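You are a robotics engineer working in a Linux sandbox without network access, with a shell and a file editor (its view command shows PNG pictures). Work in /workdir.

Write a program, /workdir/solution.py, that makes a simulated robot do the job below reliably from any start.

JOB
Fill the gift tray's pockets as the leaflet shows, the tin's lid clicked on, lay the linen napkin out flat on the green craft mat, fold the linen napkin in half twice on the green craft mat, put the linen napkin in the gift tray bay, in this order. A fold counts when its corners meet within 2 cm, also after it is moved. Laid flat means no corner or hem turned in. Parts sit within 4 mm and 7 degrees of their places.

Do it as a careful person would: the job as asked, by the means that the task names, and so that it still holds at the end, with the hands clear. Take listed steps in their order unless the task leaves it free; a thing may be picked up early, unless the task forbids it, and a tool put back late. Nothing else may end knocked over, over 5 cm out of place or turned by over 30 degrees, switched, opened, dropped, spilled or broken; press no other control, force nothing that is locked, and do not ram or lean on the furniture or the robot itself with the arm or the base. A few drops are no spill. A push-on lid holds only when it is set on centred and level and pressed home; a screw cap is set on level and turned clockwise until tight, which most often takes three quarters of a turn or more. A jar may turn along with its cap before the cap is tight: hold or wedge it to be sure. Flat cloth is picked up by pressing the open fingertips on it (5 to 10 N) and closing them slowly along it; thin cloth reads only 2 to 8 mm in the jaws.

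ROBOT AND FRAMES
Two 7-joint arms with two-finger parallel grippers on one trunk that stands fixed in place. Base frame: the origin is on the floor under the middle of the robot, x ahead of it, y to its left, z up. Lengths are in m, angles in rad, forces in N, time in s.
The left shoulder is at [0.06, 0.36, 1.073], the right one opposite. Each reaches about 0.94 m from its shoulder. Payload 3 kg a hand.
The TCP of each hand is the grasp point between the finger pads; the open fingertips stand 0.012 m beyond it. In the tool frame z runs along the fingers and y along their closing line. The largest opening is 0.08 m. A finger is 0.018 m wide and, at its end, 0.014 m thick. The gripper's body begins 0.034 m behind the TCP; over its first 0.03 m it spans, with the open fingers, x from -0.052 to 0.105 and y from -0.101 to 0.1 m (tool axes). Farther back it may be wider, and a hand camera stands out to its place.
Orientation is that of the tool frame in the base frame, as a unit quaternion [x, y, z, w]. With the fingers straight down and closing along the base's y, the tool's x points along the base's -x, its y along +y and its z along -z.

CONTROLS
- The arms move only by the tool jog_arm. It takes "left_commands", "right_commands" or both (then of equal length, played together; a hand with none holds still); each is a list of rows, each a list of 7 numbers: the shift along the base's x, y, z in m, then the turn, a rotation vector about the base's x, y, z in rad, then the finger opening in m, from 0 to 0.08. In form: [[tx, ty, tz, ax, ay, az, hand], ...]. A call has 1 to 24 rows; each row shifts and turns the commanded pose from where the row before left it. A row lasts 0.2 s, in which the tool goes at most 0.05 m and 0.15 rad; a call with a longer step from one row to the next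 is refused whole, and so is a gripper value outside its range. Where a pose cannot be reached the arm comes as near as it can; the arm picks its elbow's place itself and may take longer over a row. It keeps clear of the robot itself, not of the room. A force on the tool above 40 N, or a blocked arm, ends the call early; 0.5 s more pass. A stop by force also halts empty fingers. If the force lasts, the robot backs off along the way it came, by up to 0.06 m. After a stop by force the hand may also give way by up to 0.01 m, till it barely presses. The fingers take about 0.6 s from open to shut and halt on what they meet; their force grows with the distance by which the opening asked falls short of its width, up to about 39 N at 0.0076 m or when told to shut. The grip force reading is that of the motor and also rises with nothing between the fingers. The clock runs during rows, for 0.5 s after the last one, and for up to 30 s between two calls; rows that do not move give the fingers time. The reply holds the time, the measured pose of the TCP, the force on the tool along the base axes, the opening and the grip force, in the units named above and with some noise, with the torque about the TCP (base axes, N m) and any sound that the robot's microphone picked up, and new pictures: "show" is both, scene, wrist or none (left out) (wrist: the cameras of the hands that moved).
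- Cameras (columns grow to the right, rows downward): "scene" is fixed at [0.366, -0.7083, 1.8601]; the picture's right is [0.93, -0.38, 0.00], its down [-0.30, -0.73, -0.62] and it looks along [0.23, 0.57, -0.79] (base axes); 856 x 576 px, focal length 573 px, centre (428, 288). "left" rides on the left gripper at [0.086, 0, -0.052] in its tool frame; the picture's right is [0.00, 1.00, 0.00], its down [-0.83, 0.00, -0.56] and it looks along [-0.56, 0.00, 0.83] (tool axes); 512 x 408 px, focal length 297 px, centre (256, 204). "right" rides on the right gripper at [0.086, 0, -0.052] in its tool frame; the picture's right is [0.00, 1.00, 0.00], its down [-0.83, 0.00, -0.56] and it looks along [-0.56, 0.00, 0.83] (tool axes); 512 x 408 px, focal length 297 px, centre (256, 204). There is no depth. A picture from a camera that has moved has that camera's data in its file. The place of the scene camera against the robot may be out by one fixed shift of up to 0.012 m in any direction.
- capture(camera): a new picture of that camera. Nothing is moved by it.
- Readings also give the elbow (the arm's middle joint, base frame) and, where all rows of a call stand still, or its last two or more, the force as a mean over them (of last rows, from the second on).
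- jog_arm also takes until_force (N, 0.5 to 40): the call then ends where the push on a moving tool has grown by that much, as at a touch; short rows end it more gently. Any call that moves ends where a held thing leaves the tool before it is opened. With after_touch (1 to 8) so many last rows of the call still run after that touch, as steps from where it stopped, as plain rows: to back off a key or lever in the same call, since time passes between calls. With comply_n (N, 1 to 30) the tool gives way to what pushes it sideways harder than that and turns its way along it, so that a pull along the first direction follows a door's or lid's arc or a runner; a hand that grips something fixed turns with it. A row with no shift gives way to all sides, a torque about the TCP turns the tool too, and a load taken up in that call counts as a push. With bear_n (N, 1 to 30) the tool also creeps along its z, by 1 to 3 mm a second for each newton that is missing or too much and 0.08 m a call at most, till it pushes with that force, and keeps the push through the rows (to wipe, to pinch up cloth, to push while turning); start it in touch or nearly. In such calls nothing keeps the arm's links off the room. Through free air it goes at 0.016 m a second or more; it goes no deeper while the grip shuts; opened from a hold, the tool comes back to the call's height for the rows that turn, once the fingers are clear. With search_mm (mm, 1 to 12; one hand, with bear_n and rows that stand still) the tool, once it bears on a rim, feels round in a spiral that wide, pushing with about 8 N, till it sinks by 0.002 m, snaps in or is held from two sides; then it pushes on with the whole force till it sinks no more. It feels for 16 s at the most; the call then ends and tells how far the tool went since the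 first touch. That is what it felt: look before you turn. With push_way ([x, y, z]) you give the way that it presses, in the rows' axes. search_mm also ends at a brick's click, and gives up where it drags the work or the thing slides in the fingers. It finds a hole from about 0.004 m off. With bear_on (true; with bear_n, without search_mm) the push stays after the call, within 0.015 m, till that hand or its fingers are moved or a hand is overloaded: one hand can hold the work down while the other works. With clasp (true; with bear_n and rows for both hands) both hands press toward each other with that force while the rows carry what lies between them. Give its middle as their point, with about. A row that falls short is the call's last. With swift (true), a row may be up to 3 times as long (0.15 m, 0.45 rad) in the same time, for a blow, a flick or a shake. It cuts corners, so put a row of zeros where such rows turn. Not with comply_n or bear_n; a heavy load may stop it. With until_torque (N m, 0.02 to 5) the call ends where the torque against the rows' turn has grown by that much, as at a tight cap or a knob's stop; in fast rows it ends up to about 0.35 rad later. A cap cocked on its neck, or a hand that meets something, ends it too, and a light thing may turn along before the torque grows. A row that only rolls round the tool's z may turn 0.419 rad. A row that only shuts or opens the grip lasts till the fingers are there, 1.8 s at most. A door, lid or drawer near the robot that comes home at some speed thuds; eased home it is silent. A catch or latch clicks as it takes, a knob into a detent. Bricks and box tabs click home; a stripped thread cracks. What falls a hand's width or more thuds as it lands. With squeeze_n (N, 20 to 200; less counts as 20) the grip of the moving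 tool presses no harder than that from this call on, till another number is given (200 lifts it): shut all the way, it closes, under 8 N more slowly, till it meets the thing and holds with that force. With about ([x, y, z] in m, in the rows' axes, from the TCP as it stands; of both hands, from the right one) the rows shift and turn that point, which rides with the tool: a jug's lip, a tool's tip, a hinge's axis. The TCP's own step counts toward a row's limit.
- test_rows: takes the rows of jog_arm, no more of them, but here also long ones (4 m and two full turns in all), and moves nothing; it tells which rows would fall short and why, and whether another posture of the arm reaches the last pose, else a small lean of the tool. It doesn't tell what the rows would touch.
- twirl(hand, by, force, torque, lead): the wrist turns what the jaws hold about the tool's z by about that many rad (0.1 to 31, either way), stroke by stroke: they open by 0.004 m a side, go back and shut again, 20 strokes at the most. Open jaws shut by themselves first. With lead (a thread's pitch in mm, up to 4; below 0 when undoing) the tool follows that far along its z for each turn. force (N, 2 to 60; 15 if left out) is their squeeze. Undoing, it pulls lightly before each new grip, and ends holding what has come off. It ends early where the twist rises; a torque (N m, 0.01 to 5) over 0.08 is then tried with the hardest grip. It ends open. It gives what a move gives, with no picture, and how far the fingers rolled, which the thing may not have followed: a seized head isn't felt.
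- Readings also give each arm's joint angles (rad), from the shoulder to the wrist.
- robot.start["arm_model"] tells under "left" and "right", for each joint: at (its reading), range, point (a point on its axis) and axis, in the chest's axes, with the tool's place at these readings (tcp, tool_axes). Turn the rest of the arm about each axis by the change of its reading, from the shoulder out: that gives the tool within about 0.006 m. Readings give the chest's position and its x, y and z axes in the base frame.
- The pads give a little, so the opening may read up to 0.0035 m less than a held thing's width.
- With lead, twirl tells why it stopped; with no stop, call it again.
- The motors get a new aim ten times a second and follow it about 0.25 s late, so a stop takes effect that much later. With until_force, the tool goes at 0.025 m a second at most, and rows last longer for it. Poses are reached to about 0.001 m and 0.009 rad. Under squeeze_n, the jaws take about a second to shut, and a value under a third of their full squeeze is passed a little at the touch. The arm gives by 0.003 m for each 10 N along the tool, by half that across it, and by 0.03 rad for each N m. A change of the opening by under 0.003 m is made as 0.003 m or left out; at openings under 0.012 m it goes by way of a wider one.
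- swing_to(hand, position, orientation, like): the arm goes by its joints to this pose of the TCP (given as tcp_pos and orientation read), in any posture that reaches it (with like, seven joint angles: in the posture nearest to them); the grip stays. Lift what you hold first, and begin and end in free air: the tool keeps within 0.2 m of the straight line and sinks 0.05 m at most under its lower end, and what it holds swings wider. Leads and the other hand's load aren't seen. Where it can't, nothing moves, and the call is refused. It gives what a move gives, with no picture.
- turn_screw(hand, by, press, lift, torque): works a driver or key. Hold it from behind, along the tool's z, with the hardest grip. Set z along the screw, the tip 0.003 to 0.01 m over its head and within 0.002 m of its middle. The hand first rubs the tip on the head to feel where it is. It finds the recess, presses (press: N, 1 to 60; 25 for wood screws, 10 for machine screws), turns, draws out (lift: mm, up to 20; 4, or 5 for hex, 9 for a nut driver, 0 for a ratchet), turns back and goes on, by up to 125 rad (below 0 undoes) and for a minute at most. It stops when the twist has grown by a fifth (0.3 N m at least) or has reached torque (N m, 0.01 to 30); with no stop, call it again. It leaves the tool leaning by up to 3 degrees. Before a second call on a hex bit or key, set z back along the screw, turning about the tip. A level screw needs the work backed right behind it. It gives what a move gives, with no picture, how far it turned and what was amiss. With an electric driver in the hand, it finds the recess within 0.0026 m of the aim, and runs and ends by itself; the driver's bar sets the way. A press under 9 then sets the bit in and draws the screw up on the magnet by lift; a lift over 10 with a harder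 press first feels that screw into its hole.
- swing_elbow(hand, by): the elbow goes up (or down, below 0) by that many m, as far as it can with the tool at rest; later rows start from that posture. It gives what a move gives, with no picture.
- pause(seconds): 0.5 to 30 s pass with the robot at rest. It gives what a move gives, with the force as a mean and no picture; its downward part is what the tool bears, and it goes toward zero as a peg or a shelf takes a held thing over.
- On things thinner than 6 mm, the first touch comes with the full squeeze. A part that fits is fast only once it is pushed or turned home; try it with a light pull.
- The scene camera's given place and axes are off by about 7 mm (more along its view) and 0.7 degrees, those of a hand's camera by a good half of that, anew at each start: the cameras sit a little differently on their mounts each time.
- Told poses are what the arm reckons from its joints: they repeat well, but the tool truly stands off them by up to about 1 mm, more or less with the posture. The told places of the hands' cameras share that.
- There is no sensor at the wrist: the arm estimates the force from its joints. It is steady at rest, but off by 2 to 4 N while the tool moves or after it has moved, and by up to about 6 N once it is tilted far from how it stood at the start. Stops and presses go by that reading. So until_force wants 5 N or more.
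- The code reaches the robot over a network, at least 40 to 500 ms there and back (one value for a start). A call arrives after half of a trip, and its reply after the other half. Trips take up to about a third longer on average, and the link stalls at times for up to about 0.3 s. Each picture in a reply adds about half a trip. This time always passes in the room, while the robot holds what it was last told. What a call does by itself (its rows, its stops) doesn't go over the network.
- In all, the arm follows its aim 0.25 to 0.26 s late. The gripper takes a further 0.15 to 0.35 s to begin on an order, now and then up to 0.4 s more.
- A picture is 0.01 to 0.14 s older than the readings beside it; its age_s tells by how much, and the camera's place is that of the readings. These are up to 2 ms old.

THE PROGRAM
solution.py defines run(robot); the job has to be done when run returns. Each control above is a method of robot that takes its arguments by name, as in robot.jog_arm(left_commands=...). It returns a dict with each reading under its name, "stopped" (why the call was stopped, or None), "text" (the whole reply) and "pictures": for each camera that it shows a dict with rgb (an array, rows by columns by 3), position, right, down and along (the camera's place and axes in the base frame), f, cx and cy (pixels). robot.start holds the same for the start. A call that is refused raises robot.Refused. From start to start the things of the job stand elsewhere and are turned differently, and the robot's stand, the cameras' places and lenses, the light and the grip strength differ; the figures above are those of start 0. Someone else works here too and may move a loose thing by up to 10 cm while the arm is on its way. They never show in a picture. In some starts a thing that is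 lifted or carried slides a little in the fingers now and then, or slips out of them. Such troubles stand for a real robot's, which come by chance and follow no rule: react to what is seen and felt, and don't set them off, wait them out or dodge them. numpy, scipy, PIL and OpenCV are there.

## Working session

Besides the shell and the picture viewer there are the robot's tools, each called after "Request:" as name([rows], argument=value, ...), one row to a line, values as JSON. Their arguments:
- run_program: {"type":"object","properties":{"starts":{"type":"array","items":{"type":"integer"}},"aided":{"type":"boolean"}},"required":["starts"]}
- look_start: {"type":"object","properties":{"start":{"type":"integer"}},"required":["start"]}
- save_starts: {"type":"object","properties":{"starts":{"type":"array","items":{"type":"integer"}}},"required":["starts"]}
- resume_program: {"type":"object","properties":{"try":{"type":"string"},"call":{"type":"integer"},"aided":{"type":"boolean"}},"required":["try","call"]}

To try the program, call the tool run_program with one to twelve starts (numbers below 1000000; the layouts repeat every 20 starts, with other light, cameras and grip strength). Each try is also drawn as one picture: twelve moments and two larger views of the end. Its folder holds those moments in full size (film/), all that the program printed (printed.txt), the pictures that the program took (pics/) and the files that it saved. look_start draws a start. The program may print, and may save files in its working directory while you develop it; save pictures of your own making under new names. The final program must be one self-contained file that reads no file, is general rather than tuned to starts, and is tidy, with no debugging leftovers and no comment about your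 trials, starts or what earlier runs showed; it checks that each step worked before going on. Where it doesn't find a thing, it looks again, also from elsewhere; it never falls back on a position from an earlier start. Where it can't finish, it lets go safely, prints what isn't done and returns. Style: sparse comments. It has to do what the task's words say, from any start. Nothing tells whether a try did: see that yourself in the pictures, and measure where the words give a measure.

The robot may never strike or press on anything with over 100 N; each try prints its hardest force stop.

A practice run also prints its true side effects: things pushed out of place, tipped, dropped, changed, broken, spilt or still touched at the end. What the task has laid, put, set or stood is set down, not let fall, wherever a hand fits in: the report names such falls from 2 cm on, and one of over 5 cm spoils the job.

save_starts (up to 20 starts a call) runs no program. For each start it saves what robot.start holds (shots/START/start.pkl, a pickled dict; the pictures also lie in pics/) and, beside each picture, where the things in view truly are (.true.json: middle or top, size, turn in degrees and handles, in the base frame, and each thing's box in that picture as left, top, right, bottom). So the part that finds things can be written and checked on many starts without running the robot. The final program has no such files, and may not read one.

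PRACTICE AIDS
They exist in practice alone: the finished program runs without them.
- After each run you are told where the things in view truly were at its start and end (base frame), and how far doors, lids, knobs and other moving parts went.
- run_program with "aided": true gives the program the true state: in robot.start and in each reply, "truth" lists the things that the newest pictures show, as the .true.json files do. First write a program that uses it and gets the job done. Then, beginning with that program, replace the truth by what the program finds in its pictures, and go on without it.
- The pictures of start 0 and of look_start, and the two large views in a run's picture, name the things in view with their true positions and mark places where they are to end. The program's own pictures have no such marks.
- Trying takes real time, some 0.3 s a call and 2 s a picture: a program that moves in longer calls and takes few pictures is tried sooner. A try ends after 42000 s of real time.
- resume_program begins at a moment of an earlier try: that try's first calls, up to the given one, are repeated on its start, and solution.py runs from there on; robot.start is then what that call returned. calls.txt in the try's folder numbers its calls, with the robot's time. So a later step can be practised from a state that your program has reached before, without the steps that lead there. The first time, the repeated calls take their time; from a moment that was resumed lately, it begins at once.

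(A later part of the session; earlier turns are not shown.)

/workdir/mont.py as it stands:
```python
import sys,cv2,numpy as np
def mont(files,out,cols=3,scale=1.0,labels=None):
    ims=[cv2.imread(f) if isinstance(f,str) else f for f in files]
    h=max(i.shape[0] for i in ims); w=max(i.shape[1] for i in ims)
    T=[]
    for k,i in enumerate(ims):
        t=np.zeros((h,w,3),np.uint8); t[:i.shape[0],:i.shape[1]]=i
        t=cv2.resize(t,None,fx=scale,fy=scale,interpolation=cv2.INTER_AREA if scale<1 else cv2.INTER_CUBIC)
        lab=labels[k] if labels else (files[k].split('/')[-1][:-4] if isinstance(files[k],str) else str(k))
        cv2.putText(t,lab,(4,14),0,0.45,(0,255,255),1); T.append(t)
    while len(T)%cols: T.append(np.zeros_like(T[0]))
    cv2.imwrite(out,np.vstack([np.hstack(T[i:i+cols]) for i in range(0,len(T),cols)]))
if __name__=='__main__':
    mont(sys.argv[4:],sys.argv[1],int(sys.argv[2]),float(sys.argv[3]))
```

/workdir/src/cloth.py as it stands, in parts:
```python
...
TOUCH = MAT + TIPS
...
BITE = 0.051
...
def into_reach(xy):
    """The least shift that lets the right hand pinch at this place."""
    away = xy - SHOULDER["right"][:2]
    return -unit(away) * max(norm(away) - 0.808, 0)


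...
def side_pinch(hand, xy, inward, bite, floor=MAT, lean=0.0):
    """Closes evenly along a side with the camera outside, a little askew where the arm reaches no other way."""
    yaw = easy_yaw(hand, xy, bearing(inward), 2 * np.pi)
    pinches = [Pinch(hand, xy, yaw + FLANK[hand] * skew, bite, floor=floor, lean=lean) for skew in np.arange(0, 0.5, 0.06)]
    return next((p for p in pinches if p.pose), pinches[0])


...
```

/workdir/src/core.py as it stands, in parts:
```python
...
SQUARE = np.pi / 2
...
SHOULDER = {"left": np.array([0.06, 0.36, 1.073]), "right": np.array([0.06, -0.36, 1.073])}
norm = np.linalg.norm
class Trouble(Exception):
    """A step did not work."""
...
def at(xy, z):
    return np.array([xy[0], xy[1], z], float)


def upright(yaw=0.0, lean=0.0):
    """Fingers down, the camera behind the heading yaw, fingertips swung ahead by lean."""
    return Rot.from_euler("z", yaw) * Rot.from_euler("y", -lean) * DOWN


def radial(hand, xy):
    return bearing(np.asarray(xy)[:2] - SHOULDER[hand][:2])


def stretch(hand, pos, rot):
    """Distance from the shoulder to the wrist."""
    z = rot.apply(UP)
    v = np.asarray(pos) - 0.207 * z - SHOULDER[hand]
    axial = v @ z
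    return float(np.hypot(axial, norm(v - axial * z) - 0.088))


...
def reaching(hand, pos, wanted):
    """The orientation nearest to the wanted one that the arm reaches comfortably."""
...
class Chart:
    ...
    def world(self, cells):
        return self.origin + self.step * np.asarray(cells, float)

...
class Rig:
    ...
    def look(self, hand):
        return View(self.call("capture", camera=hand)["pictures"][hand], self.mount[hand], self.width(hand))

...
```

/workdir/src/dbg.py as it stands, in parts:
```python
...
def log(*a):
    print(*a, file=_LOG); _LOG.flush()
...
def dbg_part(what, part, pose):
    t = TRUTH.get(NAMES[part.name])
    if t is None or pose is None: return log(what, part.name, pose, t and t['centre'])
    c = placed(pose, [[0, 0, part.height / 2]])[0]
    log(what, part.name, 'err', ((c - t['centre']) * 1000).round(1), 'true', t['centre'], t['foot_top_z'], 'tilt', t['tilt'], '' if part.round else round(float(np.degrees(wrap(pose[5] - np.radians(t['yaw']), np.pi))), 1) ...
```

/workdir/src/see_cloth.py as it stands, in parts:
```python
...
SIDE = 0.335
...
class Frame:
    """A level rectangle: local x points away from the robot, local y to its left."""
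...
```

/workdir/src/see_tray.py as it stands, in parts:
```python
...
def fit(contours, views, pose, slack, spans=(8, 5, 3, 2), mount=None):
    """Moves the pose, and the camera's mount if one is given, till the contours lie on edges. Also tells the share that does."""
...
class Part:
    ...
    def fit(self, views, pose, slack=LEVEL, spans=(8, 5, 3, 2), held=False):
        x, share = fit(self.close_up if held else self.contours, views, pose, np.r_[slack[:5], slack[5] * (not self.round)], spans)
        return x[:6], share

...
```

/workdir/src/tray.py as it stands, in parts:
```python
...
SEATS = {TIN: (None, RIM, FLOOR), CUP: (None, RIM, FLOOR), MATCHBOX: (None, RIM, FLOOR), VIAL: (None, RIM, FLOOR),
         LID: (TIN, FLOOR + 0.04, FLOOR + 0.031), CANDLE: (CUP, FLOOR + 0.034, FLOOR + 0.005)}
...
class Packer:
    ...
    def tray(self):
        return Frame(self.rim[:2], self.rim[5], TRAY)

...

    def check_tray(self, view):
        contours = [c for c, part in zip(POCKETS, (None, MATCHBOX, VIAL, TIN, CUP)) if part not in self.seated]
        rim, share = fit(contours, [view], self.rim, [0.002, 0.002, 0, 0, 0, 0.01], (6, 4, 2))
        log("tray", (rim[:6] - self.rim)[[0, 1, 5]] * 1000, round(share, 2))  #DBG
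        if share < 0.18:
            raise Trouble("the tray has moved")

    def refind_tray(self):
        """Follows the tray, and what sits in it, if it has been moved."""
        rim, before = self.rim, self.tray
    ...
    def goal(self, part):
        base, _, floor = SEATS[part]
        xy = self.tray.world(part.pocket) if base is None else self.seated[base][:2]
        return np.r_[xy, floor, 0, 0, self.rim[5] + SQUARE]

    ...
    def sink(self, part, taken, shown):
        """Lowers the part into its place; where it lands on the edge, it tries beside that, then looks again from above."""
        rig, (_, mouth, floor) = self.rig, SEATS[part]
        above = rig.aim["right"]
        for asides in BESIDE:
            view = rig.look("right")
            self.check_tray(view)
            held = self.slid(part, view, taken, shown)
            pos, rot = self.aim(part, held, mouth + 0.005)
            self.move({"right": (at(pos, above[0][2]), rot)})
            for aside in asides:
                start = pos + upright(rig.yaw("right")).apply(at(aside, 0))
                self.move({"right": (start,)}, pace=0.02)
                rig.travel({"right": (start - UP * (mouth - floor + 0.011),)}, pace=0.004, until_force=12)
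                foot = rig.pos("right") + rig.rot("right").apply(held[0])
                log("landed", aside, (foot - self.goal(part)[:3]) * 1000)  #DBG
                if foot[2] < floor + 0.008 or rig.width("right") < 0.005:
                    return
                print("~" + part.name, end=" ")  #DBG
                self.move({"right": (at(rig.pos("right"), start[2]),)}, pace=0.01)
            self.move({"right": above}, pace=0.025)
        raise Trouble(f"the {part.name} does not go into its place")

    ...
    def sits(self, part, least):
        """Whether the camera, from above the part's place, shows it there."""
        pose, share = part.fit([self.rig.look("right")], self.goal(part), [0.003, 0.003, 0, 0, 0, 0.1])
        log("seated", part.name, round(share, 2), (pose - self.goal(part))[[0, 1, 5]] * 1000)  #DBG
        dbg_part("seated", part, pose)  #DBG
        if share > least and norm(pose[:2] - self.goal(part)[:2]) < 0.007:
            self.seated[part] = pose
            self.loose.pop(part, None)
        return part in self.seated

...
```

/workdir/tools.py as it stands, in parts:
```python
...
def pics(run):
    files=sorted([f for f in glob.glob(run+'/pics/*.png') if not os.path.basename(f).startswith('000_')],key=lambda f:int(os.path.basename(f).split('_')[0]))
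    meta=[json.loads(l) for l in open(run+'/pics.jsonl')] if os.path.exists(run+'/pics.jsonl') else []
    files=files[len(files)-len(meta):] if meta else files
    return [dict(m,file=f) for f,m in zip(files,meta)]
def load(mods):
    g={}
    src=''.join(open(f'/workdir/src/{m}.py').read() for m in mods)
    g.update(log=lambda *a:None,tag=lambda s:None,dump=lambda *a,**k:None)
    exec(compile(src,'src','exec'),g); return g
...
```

```bash
cd /workdir; python3 - <<'E'
p='src/tray.py'; s=open(p).read()
s=s.replace('''    def check_tray(self, view):
''','''    def check_tray(self, view):
        """Follows the light tray where it has been nudged."""
''')
s=s.replace('''            raise Trouble("the tray has moved")
''','''            raise Trouble("the tray has moved")
        if share > 0.45:
            self.rim = rim[:6]
''')
s=s.replace('''        pose, share = part.fit([self.rig.look("right")], self.goal(part), [0.003, 0.003, 0, 0, 0, 0.1])
''','''        view, slack = self.rig.look("right"), [0.003, 0.003, 0, 0, 0, 0.1]
        for later, (base, _, _) in SEATS.items():
            if base in self.seated and later not in (part, *self.seated):
                pose, share = base.fit([view], self.seated[base], slack, (5, 3, 2))
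                dbg_part("base %.2f" % share, base, pose)  #DBG
                if share > 0.7:
                    self.seated[base] = pose
        pose, share = part.fit([view], self.goal(part), slack)
''')
s=s.replace("pace=0.004, until_force=12)","pace=0.003, until_force=12)")
open(p,'w').write(s)
E
grep -h "^\(near\|seated\) \(tin\|cup\) err" runs/052_*/log.txt | awk '{print $1,$2}' | sort | uniq -c; python3 - <<'E'
import glob,re,numpy as np,collections
# true offset of the held part from the true pocket at first landing is not logged; show near-fit errors instead
D=collections.defaultdict(list)
for r in glob.glob('/workdir/runs/052_*'):
    for l in open(r+'/log.txt'):
        m=re.match(r'(near|seated) (\w+) err \[(.*?)\]',l)
        if m: D[m[1],m[2]].append([float(x) for x in m[3].split()][:2])
for k,v in D.items():
    v=np.array(v); v=v[np.abs(v).max(1)<6]; print(k,v.mean(0).round(1),v.std(0).round(1))
E
```

```text
     13 near cup
     13 near tin
     12 seated cup
     12 seated tin
('near', 'tin') [-0.4  0. ] [0.5 0.6]
('seated', 'tin') [-0.1  0.3] [0.5 0.5]
('near', 'cup') [-0.1 -0. ] [0.5 0.5]
('seated', 'cup') [-0.1  0.2] [0.4 0.5]
('near', 'lid') [0.2 0. ] [0.7 0.6]
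('seated', 'lid') [-0.3  0. ] [0.5 0.7]
('near', 'candle') [0.6 0.1] [0.6 0.6]
('seated', 'candle') [0.7 0.3] [0.6 0.6]
('near', 'matchbox') [0.3 0. ] [0.4 0.4]
('seated', 'matchbox') [1.  0.6] [0.5 0.5]
('near', 'vial') [-0.5  0.1] [0.6 0.6]
('seated', 'vial') [-0.4  0.1] [0.4 0.5]
```

```bash
cd /workdir; for s in 43 48 53 50 54; do echo "== $s"; grep -E "^(## (tip|B|lay|o$)|TIP|TAKE|CORNER|WOUND|untwist|PULLS|SHAPE o |TROUBLE o)" runs/051_start$s/log.txt | awk '/TROUBLE/{print; exit} {print}' | cut -c1-150; done
```

```text
== 43
## tip right
TIP left hang [78, 183, 250, 314] [1, 0, 2] 75.0
TAKE right 75.0 0.0018 22
## tip left
TIP right hang [11, 257, 288, 419] [1, -3, 3] 85.0
TAKE left 85.0 0.0018 18
## B
CORNER yaw -65.0 B [40, 12, -290] D [34, 7, -315] ('err', [0, 2, 0], -140, -1)
CORNER yaw -140.0 B [23, -37, -291] D [15, -32, -317] ('err', [4, 0, 1], 156, -1)
TAKE right 127.0 0.0022 16
CORNER yaw -140.0 B [20, -40, -290] D [13, -37, -316] ('err', [3, -1, 0], 144, -1)
TAKE right 121.0 0.0022 11
CORNER yaw -140.0 B [20, -39, -290] D [13, -38, -316] ('err', [2, -5, 0], 144, -1)
TAKE right 118.0 0.0022 10
WOUND -1.0 257.9357822531408
## lay
untwist 85.94366926962348
PULLS [4.6 7.7] 0.28400000000000003
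## o
SHAPE o [459, 232, 459, 232] skew 0 dent 114.7 blunt [162, 4, 7, 155] area 0.471 at [152, -169] open 0.49 true [320, 335, 462, 0] 142 z [1, 4, 4, 4] t
TROUBLE o the napkin does not lie flat
== 48
## tip right
TIP left hang [103, 121, 226, 310] [-2, 0, 1] 65.0
TAKE right 65.0 0.0019 24
## tip left
TIP right hang [9, 255, 285, 419] [-2, -2, 2] 140.0
TAKE left 140.0 0.0019 16
## B
CORNER yaw -65.0 B [-47, 66, -288] D [-30, -22, -321] None
CORNER yaw -130.0 B [38, 73, -288] D [-34, 15, -321] ('err', [25, -73, -34], -108, -1)
CORNER yaw -195.0 B [81, -1, -289] D [-5, 39, -321] ('err', [-14, -29, -8], -144, -1)
CORNER yaw 86.0 B [23, -75, -291] D [29, 28, -321] ('err', [3, 1, 1], 168, -1)
TAKE right 133.0 0.0026 14
CORNER yaw 86.0 B [17, -74, -292] D [31, 28, -321] ('err', [2, -3, 1], 156, -1)
TAKE right 122.0 0.0026 11
CORNER yaw 86.0 B [17, -73, -292] D [33, 27, -321] ('err', [1, -3, 0], 148, -1)
TAKE right 114.0 0.0022 10
WOUND -1.0 17.24817201162276
## lay
untwist 85.94366926962348
PULLS [1.1  2.05 2.7  5.1 ] 0.2960000000000001
## o
SHAPE o [228, 243, 421, 140] skew 37 dent 41.1 blunt [14, 40, 2, 40] area 0.426 at [26, -75] open 0.42 true [294, 230, 380, 0] 87 z [1, 39, 1, 1] top 
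SHAPE o [331, 251, 373, 89] skew 94 dent 48.6 blunt [15, 19, 16, 26] area 0.414 at [-3, -52] open 0.42 true [294, 230, 380, 0] 87 z [1, 39, 1, 1] top 
TROUBLE o the napkin does not lie flat
== 53
## tip right
TIP left hang [114, 159, 169, 196] [1, -2, 2] 110.0
TAKE right 110.0 0.0017 34
## tip left
TIP right hang [14, 142, 243, 341] [-1, 0, 1] 10.0
TAKE left 10.0 0.0017 16
## B
CORNER yaw -65.0 B [27, 14, -275] D [-37, -57, -320] ('err', [-64, -70, -44], 20, 1)
CORNER yaw -130.0 B [24, -19, -276] D [-65, 10, -320] None
CORNER yaw -195.0 B [-9, -29, -278] D [-14, 62, -320] None
CORNER yaw 5.0 B [-17, 34, -277] D [39, -46, -322] ('err', [32, -53, -44], -20, 1)
CORNER yaw 70.0 B [-40, -1, -278] D [55, 17, -323] None
## tip right
TIP left hang [7, 262, 303, 430] [0, -1, 2] 25.0
TAKE right 25.0 0.0017 22
## tip left
TIP right hang [1, 263, 281, 417] [5, 3, -1] 0.0
TAKE left 0.0 0.0016 22
## B
CORNER yaw -65.0 B [36, 4, -278] D [-32, -19, -331] ('err', [1, -1, 1], -108, -1)
CORNER yaw -158.0 B [-12, -33, -279] D [-8, 39, -331] ('err', [2, 0, 1], 136, -1)
TAKE right 102.0 0.002 11
WOUND -1.0 231.12429481241006
## lay
untwist 85.94366926962348
PULLS [5.5  6.5  8.45 9.75] 0.29600000000000015
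## o
SHAPE o [98, 252, 343, 187] skew 116 dent 47.9 blunt [14, 34, 3, 64] area 0.295 at [2, 1] open 0.3 true [218, 226, 269, 0] 51 z [38, 1, 5, 5] top 47
SHAPE o [126, 230, 338, 175] skew 106 dent 46.7 blunt [8, 32, 5, 60] area 0.289 at [22, -2] open 0.3 true [218, 226, 269, 0] 51 z [38, 1, 5, 5] top 47
TROUBLE o the napkin does not lie flat
== 50
## tip right
TIP left hang [89, 171, 207, 291] [-3, 2, 2] 65.0
TAKE right 65.0 0.0018 26
## tip left
TIP right hang [8, 262, 286, 423] [7, 0, 2] 85.0
TAKE left 85.0 0.0018 17
## B
CORNER yaw -65.0 B [67, -18, -283] D [46, 5, -324] ('err', [-25, 8, -40], 136, -1)
CORNER yaw -130.0 B [12, -69, -283] D [22, -42, -324] ('err', [-2, 24, -9], 116, -1)
TAKE right 101.0 0.0018 36
WOUND -1.0 231.29046627315813
## lay
untwist 85.94366926962348
PULLS [ 7.9  11.25] 0.28400000000000003
## o
SHAPE o [359, 363, 29, 547] skew 136 dent 31.7 blunt [2, 37, 61, 51] area 0.519 at [-29, 11] open 0.54 true [321, 333, 434, 0] 114 z [-2, 1, 32, 32] t
TROUBLE o the napkin does not lie flat
== 54
## tip right
TIP left hang [83, 174, 204, 288] [-2, 1, 2] 155.0
TAKE right 155.0 0.0018 24
## tip left
TIP right hang [8, 264, 280, 420] [-1, -2, 0] 140.0
TAKE left 140.0 0.0018 15
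## B
CORNER yaw -65.0 B [2, 70, -297] D [-68, -2, -318] None
CORNER yaw -130.0 B [63, 32, -298] D [-36, 56, -319] None
CORNER yaw -195.0 B [57, -42, -298] D [31, 56, -319] ('err', [2, -1, 1], -168, -1)
CORNER yaw -223.0 B [32, -62, -298] D [55, 35, -318] ('err', [15, 40, 5], 160, -1)
TAKE right 133.0 0.0006 43
CORNER yaw -223.0 B [32, -63, -298] D [56, 34, -319] ('err', [1, -1, 0], 160, -1)
TAKE right 126.0 0.0019 21
WOUND -1.0 -18.76693140557686
## lay
untwist -178.12188988777893
PULLS [1.65 3.2  4.15 5.75] 0.2960000000000001
## o
SHAPE o [206, 198, 353, 270] skew -93 dent 42.3 blunt [1, 30, 4, 47] area 0.464 at [110, -65] open 0.49 true [324, 176, 384, 0] 60 z [1, -1, 1, 1] top
TROUBLE o the napkin does not lie flat
```

```bash
cd /workdir; cat > z4.py <<'E'
import sys
from tools import *
# for each run and each lay: last B sight, the close-ups of the take, the lay pictures and the first survey
F=[];L=[]
for it in sys.argv[1].split(','):
    r,k=(it.split(':')+['0'])[:2]; r=sorted(glob.glob('runs/'+r))[-1]; P=pics(r)
    idx=[i for i,p in enumerate(P) if p['tag']=='lay' and P[i-1]['tag']!='lay'][int(k)]
    for j in (-5,-2,-1,0,1,3):
        p=P[idx+j]; F.append(p['file']); L.append(f"{r.split('start')[-1]} {p['tag']} #{p['call']}{p['cam'][0]}")
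mont(F,'v/a.png',6,float(sys.argv[2]),L)
E
python3 z4.py 051_start43,051_start48,051_start53,051_start50,051_start54 0.6
```

```text
(no output)
```

View /workdir/v/a.png

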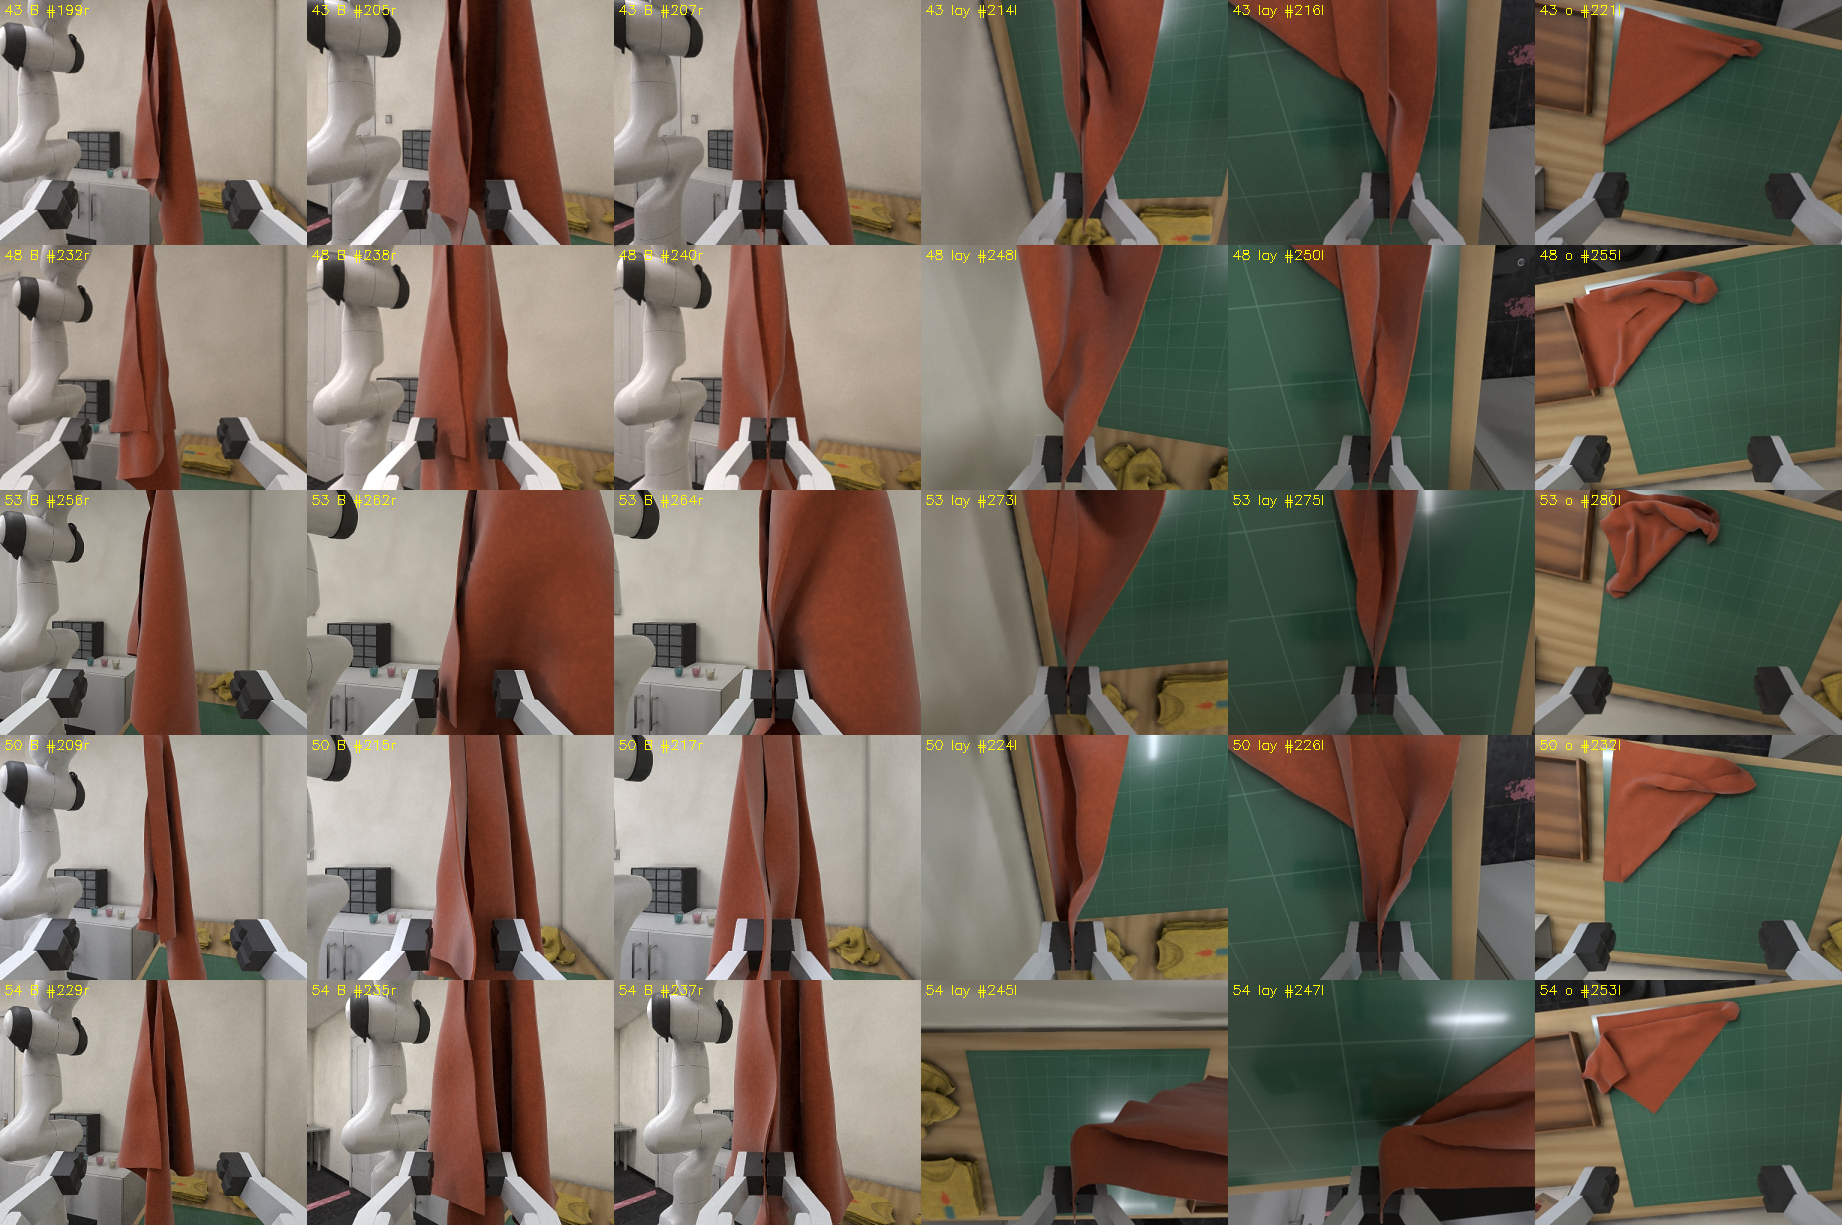

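```bash
cd /workdir; for s in 40 41 43 44 45 46 48 49 50 51 53 54; do grep -hE "^(GAPS|SHAPE o(1|2|3|1b|2b) )" runs/051_start$s/log.txt | sed -E "s/^/$s /; s/ area.*//; s/, /,/g" | paste - - 2>/dev/null | awk -F'\t' '{print $1 " || " $2}' | sed -E 's/SHAPE //; s/[0-9]+ GAPS o[0-9b]+//' | cut -c1-190 | head -5; done
```

```text
40 o1 [336,169,337,166] skew 1 dent 2.5 blunt [2,4,3,1] ||  4 True [[-1,-169,1],[3,166,0],[-1,168,0],[0,-165,0]] 11
40 o1b [167,335,168,337] skew -2 dent 2.5 blunt [1,1,5,3] ||  5 True [[169,-7,1],[-165,8,0],[-167,4,0],[164,-6,0]] 5
40 o2 [165,169,171,172] skew 2 dent 4.8 blunt [1,0,4,1] ||  14 True [[0,3,3],[-10,0,-2],[4,-2,-1],[4,-1,0]] 16
40 o2b [165,167,170,169] skew 4 dent 6.4 blunt [2,0,4,1] ||  14 True [[1,3,2],[-10,0,-2],[4,-2,-1],[4,-1,0]] 17
40 o3 [163,167,172,176] skew 7 dent 10.0 blunt [7,1,2,11] || 40 SHAPE o3 [166,167,171,175] skew 7 dent 5.1 blunt [7,1,4,3]
43 o1 [338,168,337,167] skew -3 dent 5.9 blunt [1,1,4,1] ||  39 False [[9,-174,7],[-23,-153,-3],[4,166,-3],[9,162,-1]] 15
44 o1 [336,166,334,167] skew 2 dent 2.7 blunt [1,1,2,1] ||  6 True [[2,-170,2],[2,166,1],[-3,169,-1],[-1,-165,0]] 13
44 o1b [167,335,168,334] skew -1 dent 2.1 blunt [2,3,1,3] ||  6 True [[169,-4,2],[-165,7,1],[-168,3,-1],[164,-7,0]] 8
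44 o2 [165,169,168,169] skew 2 dent 4.3 blunt [2,1,1,1] ||  16 True [[2,3,4],[-11,1,-2],[3,-2,-1],[5,-3,1]] 17
44 o2b [164,165,166,167] skew 2 dent 5.6 blunt [3,2,1,1] ||  16 True [[3,3,4],[-11,1,-2],[3,-2,-1],[5,-3,1]] 17
44 o3 [165,167,171,172] skew 0 dent 9.7 blunt [11,2,1,11] || 44 SHAPE o3 [167,164,171,173] skew 4 dent 5.5 blunt [7,2,3,3]
45 o1 [337,169,339,165] skew -1 dent 4.4 blunt [0,2,6,1] ||  8 True [[1,-170,1],[3,165,0],[-3,171,0],[-1,-165,0]] 14
45 o1b [167,335,169,339] skew 1 dent 3.4 blunt [1,2,2,6] ||  7 True [[169,-4,2],[-164,7,0],[-170,2,0],[164,-6,0]] 4
45 o2 [166,170,167,170] skew 1 dent 3.9 blunt [2,1,1,1] ||  12 True [[3,1,2],[-9,0,-2],[2,-1,-2],[3,-1,1]] 15
45 o2b [166,170,166,170] skew 0 dent 3.7 blunt [2,2,1,1] ||  12 True [[3,1,2],[-8,1,-2],[2,-1,-2],[4,-1,1]] 15
45 o3 [166,168,170,174] skew 7 dent 8.2 blunt [6,2,1,12] || 45 SHAPE o3 [166,169,170,173] skew 6 dent 4.9 blunt [6,2,1,3]
49 o1 [334,166,337,168] skew 3 dent 5.9 blunt [3,4,4,1] ||  6 False [[1,-171,1],[1,167,0],[-1,168,0],[0,-165,0]] 16
49 o1b [168,334,170,337] skew -2 dent 6.6 blunt [2,1,4,3] ||  6 True [[169,-8,2],[-165,10,0],[-167,8,0],[163,-9,0]] 15
49 o2 [165,171,171,175] skew 5 dent 5.1 blunt [2,1,6,1] ||  19 True [[0,4,2],[-12,0,-1],[7,-3,-1],[5,0,1]] 20
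49 o2b [164,169,170,174] skew 5 dent 5.3 blunt [3,0,6,1] ||  19 True [[1,4,2],[-12,0,-1],[7,-3,-1],[5,0,1]] 19
49 o3 [165,168,172,179] skew 9 dent 8.9 blunt [10,1,2,12] || 49 SHAPE o3 [166,167,172,179] skew 10 dent 7.0 blunt [9,1,4,4]
50 o1 [333,166,337,167] skew 1 dent 4.1 blunt [1,1,5,2] ||  9 True [[1,-171,2],[2,166,0],[-3,168,0],[2,-162,0]] 14
50 o1b [169,333,166,336] skew -5 dent 2.7 blunt [3,2,1,4] ||  9 True [[170,-6,2],[-165,7,0],[-167,3,0],[161,-4,0]] 7
50 o2 [166,170,169,171] skew 1 dent 4.2 blunt [2,1,2,1] ||  20 True [[4,5,2],[-13,2,-2],[4,-4,-2],[7,-3,1]] 18
50 o2b [165,170,168,171] skew 3 dent 3.5 blunt [3,1,2,1] ||  19 True [[4,4,2],[-14,3,-2],[3,-4,-2],[5,-3,1]] 18
50 o3 [164,165,173,175] skew 4 dent 5.3 blunt [7,1,3,4] || 50 SHAPE o3 [164,165,173,173] skew 0 dent 5.3 blunt [7,2,5,1]
51 o1 [335,167,337,164] skew -1 dent 4.4 blunt [0,3,3,1] ||  7 True [[1,-169,0],[3,167,0],[-4,168,0],[-1,-165,0]] 15
51 o1b [167,336,169,335] skew 0 dent 5.6 blunt [1,0,3,3] ||  8 True [[168,-5,0],[-165,10,0],[-167,2,0],[164,-7,0]] 15
51 o2 [167,173,171,168] skew -1 dent 5.3 blunt [2,1,2,1] ||  15 True [[4,4,2],[-10,0,-1],[1,-4,0],[5,-1,1]] 21
51 o2b [167,171,170,167] skew -1 dent 4.5 blunt [3,1,2,1] ||  15 True [[5,3,2],[-10,1,-1],[1,-4,0],[5,-1,1]] 21
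51 o3 [168,165,170,176] skew 8 dent 5.0 blunt [3,2,3,4] || 51 SHAPE o3 [167,166,170,174] skew 6 dent 2.6 blunt [3,3,3,3]
54 o1 [335,169,343,166] skew 3 dent 4.4 blunt [2,5,6,1] ||  7 True [[-7,171,0],[3,-166,0],[4,-171,0],[-2,166,0]] 15
54 o1b [168,333,169,342] skew -5 dent 4.2 blunt [2,2,5,6] ||  7 True [[-171,4,0],[166,-7,0],[171,-6,0],[-165,9,0]] 12
54 o2 [165,170,169,171] skew -2 dent 4.5 blunt [1,1,3,0] ||  17 True [[3,-3,0],[5,-1,1],[2,3,1],[-12,1,-1]] 18
54 o2b [165,169,168,171] skew -2 dent 5.4 blunt [3,2,4,1] ||  17 True [[2,-2,0],[5,0,1],[3,2,1],[-12,1,-1]] 18
54 o3 [167,166,171,175] skew 5 dent 5.9 blunt [6,2,2,6] || 54 SHAPE o3 [168,167,171,173] skew 4 dent 5.4 blunt [7,3,3,3]
```

```bash
cd /workdir; grep -E "^(## (S|F1|o1|o$)|SHAPE o |DRAW|mat |GAPS)" runs/051_start43/log.txt | cut -c1-190 | tail -14; python3 - <<'E'
from tools import *
P=pics('runs/051_start43'); i=[k for k,p in enumerate(P) if p['tag']=='o1'][0]
Q=P[i-7:i+1]; mont([p['file'] for p in Q],'v/a.png',4,0.85,[f"{p['tag']} {p['call']}{p['cam'][0]}" for p in Q])
for p in Q:
    t=[t for t in p['truth'] if t['name']=='linen napkin']; print(p['tag'],p['call'],t and t[0]['own_corners'])
E
```

```text
SHAPE o [307, 337, 336, 318] skew 3 dent 9.8 blunt [2, 6, 4, 8] area 0.935 at [-3, 11] open 0.95 true [294, 337, 336, 327] 0 z [1, 0, 2, 8] top 31
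## S
## o
SHAPE o [329, 334, 337, 330] skew 5 dent 3.5 blunt [2, 5, 3, 1] area 0.986 at [-1, -2] open 1.0 true [329, 337, 337, 335] 6 z [1, 1, 2, 1] top 9
## o
SHAPE o [329, 334, 337, 330] skew 6 dent 3.2 blunt [2, 3, 3, 2] area 0.986 at [0, -1] open 1.0 true [329, 337, 337, 335] 6 z [1, 1, 2, 1] top 9
## S
## o
SHAPE o [332, 337, 335, 332] skew 1 dent 5.4 blunt [7, 3, 3, 1] area 0.993 at [-24, -27] open 0.98 true [334, 338, 337, 335] 4 z [0, 0, 2, 1] top 6
SHAPE o [332, 337, 336, 332] skew 1 dent 3.5 blunt [2, 3, 3, 1] area 0.994 at [-24, -27] open 0.98 true [334, 338, 337, 335] 4 z [0, 0, 2, 1] top 6
## F1
DRAW [[0.247, 0.169], [0.212, 0.18], [0.14, 0.18], [0.09, 0.18], [0.065, 0.18]]
## o1
GAPS o1 39 False [[9, -174, 7], [-23, -153, -3], [4, 166, -3], [9, 162, -1]] 15
o 296 [[0.766, 0.264, 0.743], [0.429, 0.272, 0.743], [0.43, 0.601, 0.743], [0.765, 0.601, 0.744]]
o 303 [[0.746, 0.241, 0.742], [0.408, 0.245, 0.742], [0.409, 0.579, 0.743], [0.744, 0.578, 0.744]]
o 305 [[0.746, 0.241, 0.742], [0.408, 0.245, 0.742], [0.409, 0.579, 0.743], [0.744, 0.578, 0.744]]
F1 310 [[0.726, 0.239, 0.742], [0.433, 0.244, 0.742], [0.433, 0.58, 0.743], [0.729, 0.576, 0.744]]
F1 311 [[0.726, 0.239, 0.742], [0.433, 0.244, 0.742], [0.433, 0.58, 0.743], [0.729, 0.576, 0.744]]
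F1 314 [[0.707, 0.266, 0.777], [0.653, 0.287, 0.774], [0.686, 0.604, 0.76], [0.693, 0.601, 0.76]]
F1 316 [[0.653, 0.281, 0.753], [0.621, 0.302, 0.743], [0.646, 0.621, 0.743], [0.651, 0.618, 0.745]]
o1 321 [[0.65, 0.28, 0.753], [0.618, 0.301, 0.743], [0.645, 0.62, 0.743], [0.65, 0.616, 0.745]]
```

View /workdir/v/a.png

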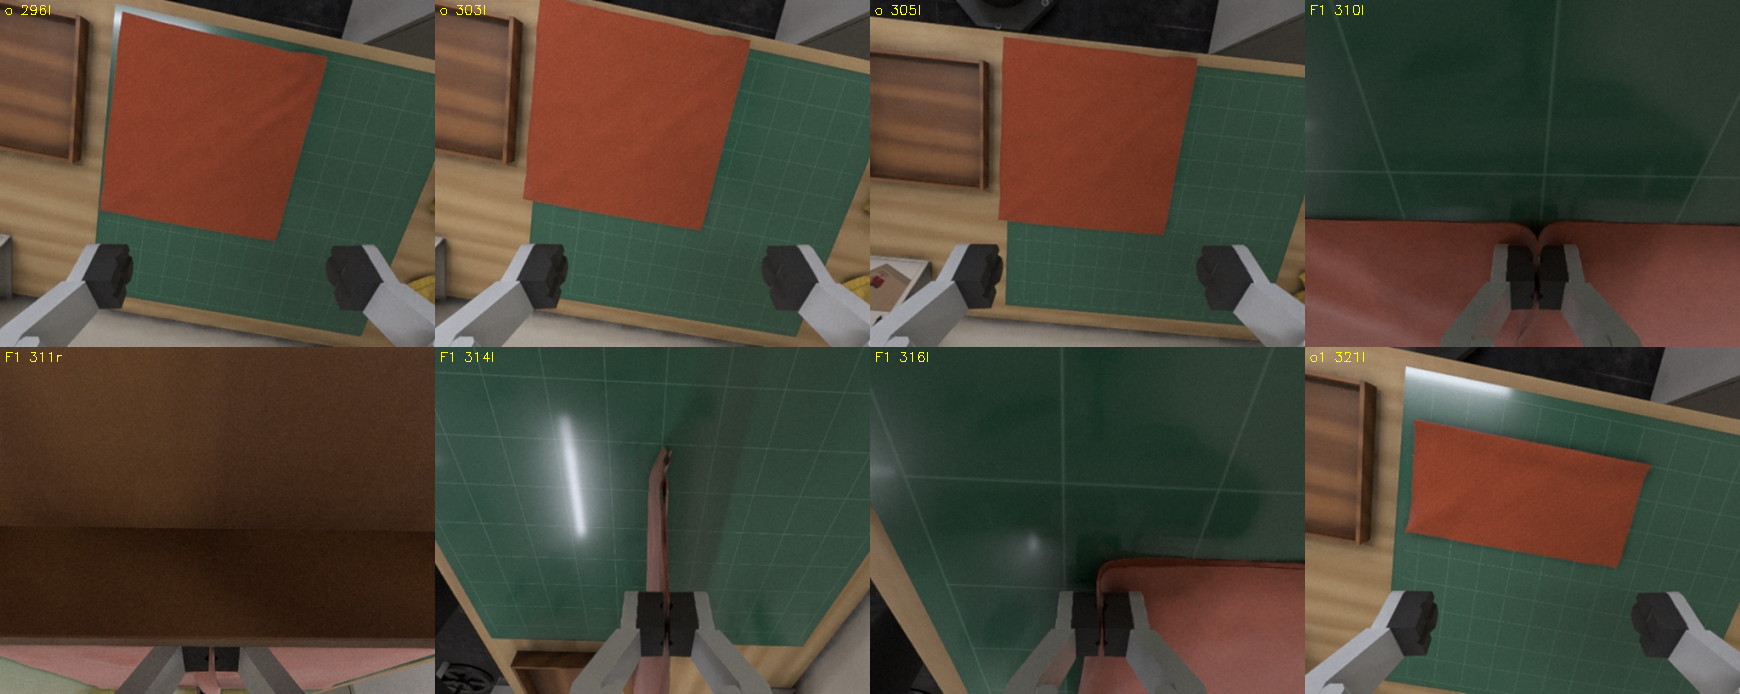

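```bash
cd /workdir; cat > an26.py <<'E'
from tools import *
G=load(['core','see_cloth','see_air','see_tray','tray','cloth']); globals().update({k:v for k,v in G.items() if not k.startswith('__')})
for M in [(.685,.55),(.685,.4),(.585,.5),(.535,.55),(.685,.35),(.635,.4),(.535,.3)]:
    mat=Frame(M,0,(0.2625,0.287)); place=Frame(mat.world(0.012-mat.half),0,(0,0))
    while norm(place.world([0, SIDE]) - SHOULDER["left"][:2]) < 0.29 or place.centre[0] < 0.33: place.centre=place.world([0.005,0])
    mid=place.world([SIDE/2,SIDE/2]); xy=mid-[0,SIDE/2-0.016]; sh=into_reach(xy); xy=xy+sh
    p=side_pinch('right',xy,np.array([0,1.]),BITE)
    out=[M,'shift',np.round(sh*1000),'skew %.0f lean %.0f'%(np.degrees(p.yaw-SQUARE),np.degrees(p.pose[2])),'radial %.0f'%np.degrees(radial('right',xy))]
    end=place.world([max(0.065,0.445-place.centre[0]),0.18])
    for d,h in [(0.192, 0.172), (0.147, 0.122), (0.075, 0.075), (0.025, 0.03), (0, 0.007)]:
        pos=at(end+[d,-0.1515],TOUCH+h); r=reaching('right',pos,upright(p.yaw)); out.append('%.0f(%.3f)'%(np.degrees((r*upright(p.yaw).inv()).magnitude()),stretch('right',pos,r)))
    print(*out)
E
python3 an26.py; grep -h -B1 "^GAPS o1 " runs/04[4-9]_*/log.txt runs/03*/log.txt 2>/dev/null | grep -c GAPS; for r in runs/0[34]*_start{3,23,13,33,10,30,0,20}; do [ -f $r/log.txt ] && grep -h "^GAPS o1 " $r/log.txt | sed "s#^#${r:5} #; s/, /,/g" | cut -c1-110; done
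```

```text
(0.685, 0.55) shift [-25. -30.] skew 0 lean 17 radial 50 58(0.703) 42(0.689) 22(0.686) 12(0.689) 10(0.684)
(0.685, 0.4) shift [-0. -0.] skew 0 lean 0 radial 43 12(0.686) 2(0.684) 0(0.640) 0(0.610) 0(0.597)
(0.585, 0.5) shift [-0. -0.] skew 0 lean 0 radial 54 20(0.689) 10(0.689) 0(0.680) 0(0.655) 0(0.645)
(0.535, 0.55) shift [-0. -0.] skew 0 lean 7 radial 56 36(0.687) 24(0.687) 10(0.687) 4(0.684) 0(0.687)
(0.685, 0.35) shift [-0. -0.] skew 0 lean 0 radial 40 4(0.683) 0(0.660) 0(0.606) 0(0.574) 0(0.561)
(0.635, 0.4) shift [-0. -0.] skew 0 lean 0 radial 46 2(0.683) 0(0.655) 0(0.606) 0(0.578) 0(0.566)
(0.535, 0.3) shift [-0. -0.] skew 0 lean 0 radial 41 0(0.625) 0(0.586) 0(0.532) 0(0.501) 0(0.488)
35
039_start23 GAPS o1 32 True [[7,-172,-1],[-15,-148,-1],[1,160,-1],[5,160,4]] 18
038_start13 GAPS o1 7 False [[3,-168,3],[2,166,-1],[-3,166,-1],[-1,-163,-1]] 18
039_start33 GAPS o1 6 True [[3,-170,1],[1,167,0],[-5,168,0],[2,-164,0]] 15
036_start10 GAPS o1 [  -0.25 -169.75    1.5     4.75  166.25   -0.5    -2.25  169.25   -0.5    -2.25 -165.75  
037_start10 GAPS o1 [   2.75 -165.     -0.25  -15.25 -171.     -0.25   10.75  163.     -0.25    1.75  173.    
036_start0 GAPS o1 [ -12.75 -179.25    4.5     9.25  156.75   -1.5     2.25  175.75   -1.5     1.25 -153.25   
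038_start0 GAPS o1 21 False [[5,-173,-1],[4,-162,-1],[-13,173,-1],[5,162,1]] 17
```

```bash
cd /workdir; cat >> an26.py <<'E'
print()
M=(.685,.55); mat=Frame(M,0,(0.2625,0.287)); place=Frame(mat.world(0.012-mat.half),0,(0,0))
for e in ([0.025,0.18],[0.025,0.16],[0.02,0.158]):
    end=place.world(e); out=[e]
    for d,h in [(0.192, 0.172), (0.147, 0.122), (0.075, 0.075), (0.025, 0.03), (0, 0.007)]:
        pos=at(end+[d,-0.1515],TOUCH+h); r=reaching('right',pos,upright(SQUARE)); out.append('%.0f(%.3f)'%(np.degrees((r*upright(SQUARE).inv()).magnitude()),stretch('right',pos,r)))
    print(*out)
E
python3 an26.py | tail -3; for s in 40 44 45 49 50 51 54 43; do grep -hE "^(DRAW|SHAPE o1 |SHAPE o2 )" runs/051_start$s/log.txt | tail -4 | sed -E 's/^DRAW.*(\[[^[]*\])\]/\1/; s/SHAPE (o.).* at (\[[^]]*\]).*/\1 \2/' | tr '\n' ' '; echo; done
```

```text
[0.025, 0.18] 40(0.690) 28(0.687) 12(0.689) 6(0.685) 2(0.688)
[0.025, 0.16] 32(0.690) 22(0.686) 8(0.685) 0(0.688) 0(0.678)
[0.02, 0.158] 30(0.690) 20(0.687) 6(0.687) 0(0.683) 0(0.673)
[0.065, 0.18] o1 [45, 12] [0.045, 0.127] o2 [21, 44] 
[0.065, 0.18] o1 [51, 11] [0.076, 0.136] o2 [53, 53] 
[0.11, 0.18] o1 [91, 10] [0.125, 0.137] o2 [100, 53] 
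[0.092, 0.18] o1 [80, 13] [0.107, 0.135] o2 [81, 51] 
[0.112, 0.18] o1 [96, 14] [0.127, 0.113] o2 [101, 30] 
[0.065, 0.18] o1 [48, 13] [0.073, 0.137] o2 [48, 51] 
[0.109, 0.18] o1 [91, 13] [0.124, 0.136] o2 [97, 56] 
[0.032, 0.169] [0.032, 0.169] [0.065, 0.18] o1 [51, 6] 
```

```bash
cd /workdir; cat > an27.py <<'E'
import sys,re,glob,numpy as np
rows=[]
for r in sorted(sum([glob.glob('runs/'+x) for x in sys.argv[1].split(',')],[])):
    try: L=open(r+'/log.txt').read().splitlines()
    except: continue
    tag=''; cur=None
    for l in L:
        if l.startswith('## '):
            tag=l[3:]
            if tag=='B': cur=dict(run=r[5:].replace('_start','/'),b=[],corn=0,pull='',A=A,hang=hang)
        if l.startswith('TAKE left'): A=l.split()[3]+'/'+l.split()[4]
        if l.startswith('TIP right'): hang=re.search(r'\[(.*?)\]',l)[1].replace(' ','')
        if cur is None: continue
        if l.startswith('CORNER'):
            cur['corn']+=1; v=re.findall(r'\[(.*?)\]',l); B,D=[np.array(eval('['+x+']')) for x in v[:2]]; cur['BD']=(int(np.linalg.norm((B-D)[:2])),int(np.linalg.norm(B[:2])),int(-B[2]),int(-D[2])); cur['err']=int(np.linalg.norm(eval('['+v[2]+']'))) if len(v)>2 else None
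        if l.startswith('TAKE right') and tag=='B': cur['b'].append('%d@%s'%(float(l.split()[3])*1e4+.01,l.split()[4]))
        if l.startswith('WOUND'): cur['w']=(int(float(l.split()[1])),int(float(l.split()[2])))
        if l.startswith('untwist'): cur['u']=int(float(l.split()[1]))
        if l.startswith('PULLS'): cur['pull']=[round(float(x)) for x in re.search(r'\[(.*?)\]',l)[1].split()]
        if l.startswith('SHAPE o ') and 'w' in cur:
            m=re.search(r'open ([\d.]+)',l); cur['open']=float(m[1]) if m else float(re.search(r'area ([\d.]+)',l)[1]); rows.append(cur); cur=None
for c in sorted(rows,key=lambda c:c['open']): print(c['run'],c['open'],'A',c['A'],c['b'],'BD',c.get('BD'),'err',c.get('err'),'w',c['w'],c.get('u'),c['pull'])
E
python3 an27.py '03[6-9]*,04[0-5]*,051*' | sed "s/'//g; s/, /,/g"
```

```text
Traceback (most recent call last):
  File "/workdir/an27.py", line 15, in <module>
    cur['corn']+=1; v=re.findall(r'\[(.*?)\]',l); B,D=[np.array(eval('['+x+']')) for x in v[:2]]; cur['BD']=(int(np.linalg.norm((B-D)[:2])),int(np.linalg.norm(B[:2])),int(-B[2]),int(-D[2])); cur['err']=int(np.linalg.norm(eval('['+v[2]+']'))) if len(v)>2 else None
                                                                                                                                                                            ~^^^
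IndexError: index 2 is out of bounds for axis 0 with size 1
```

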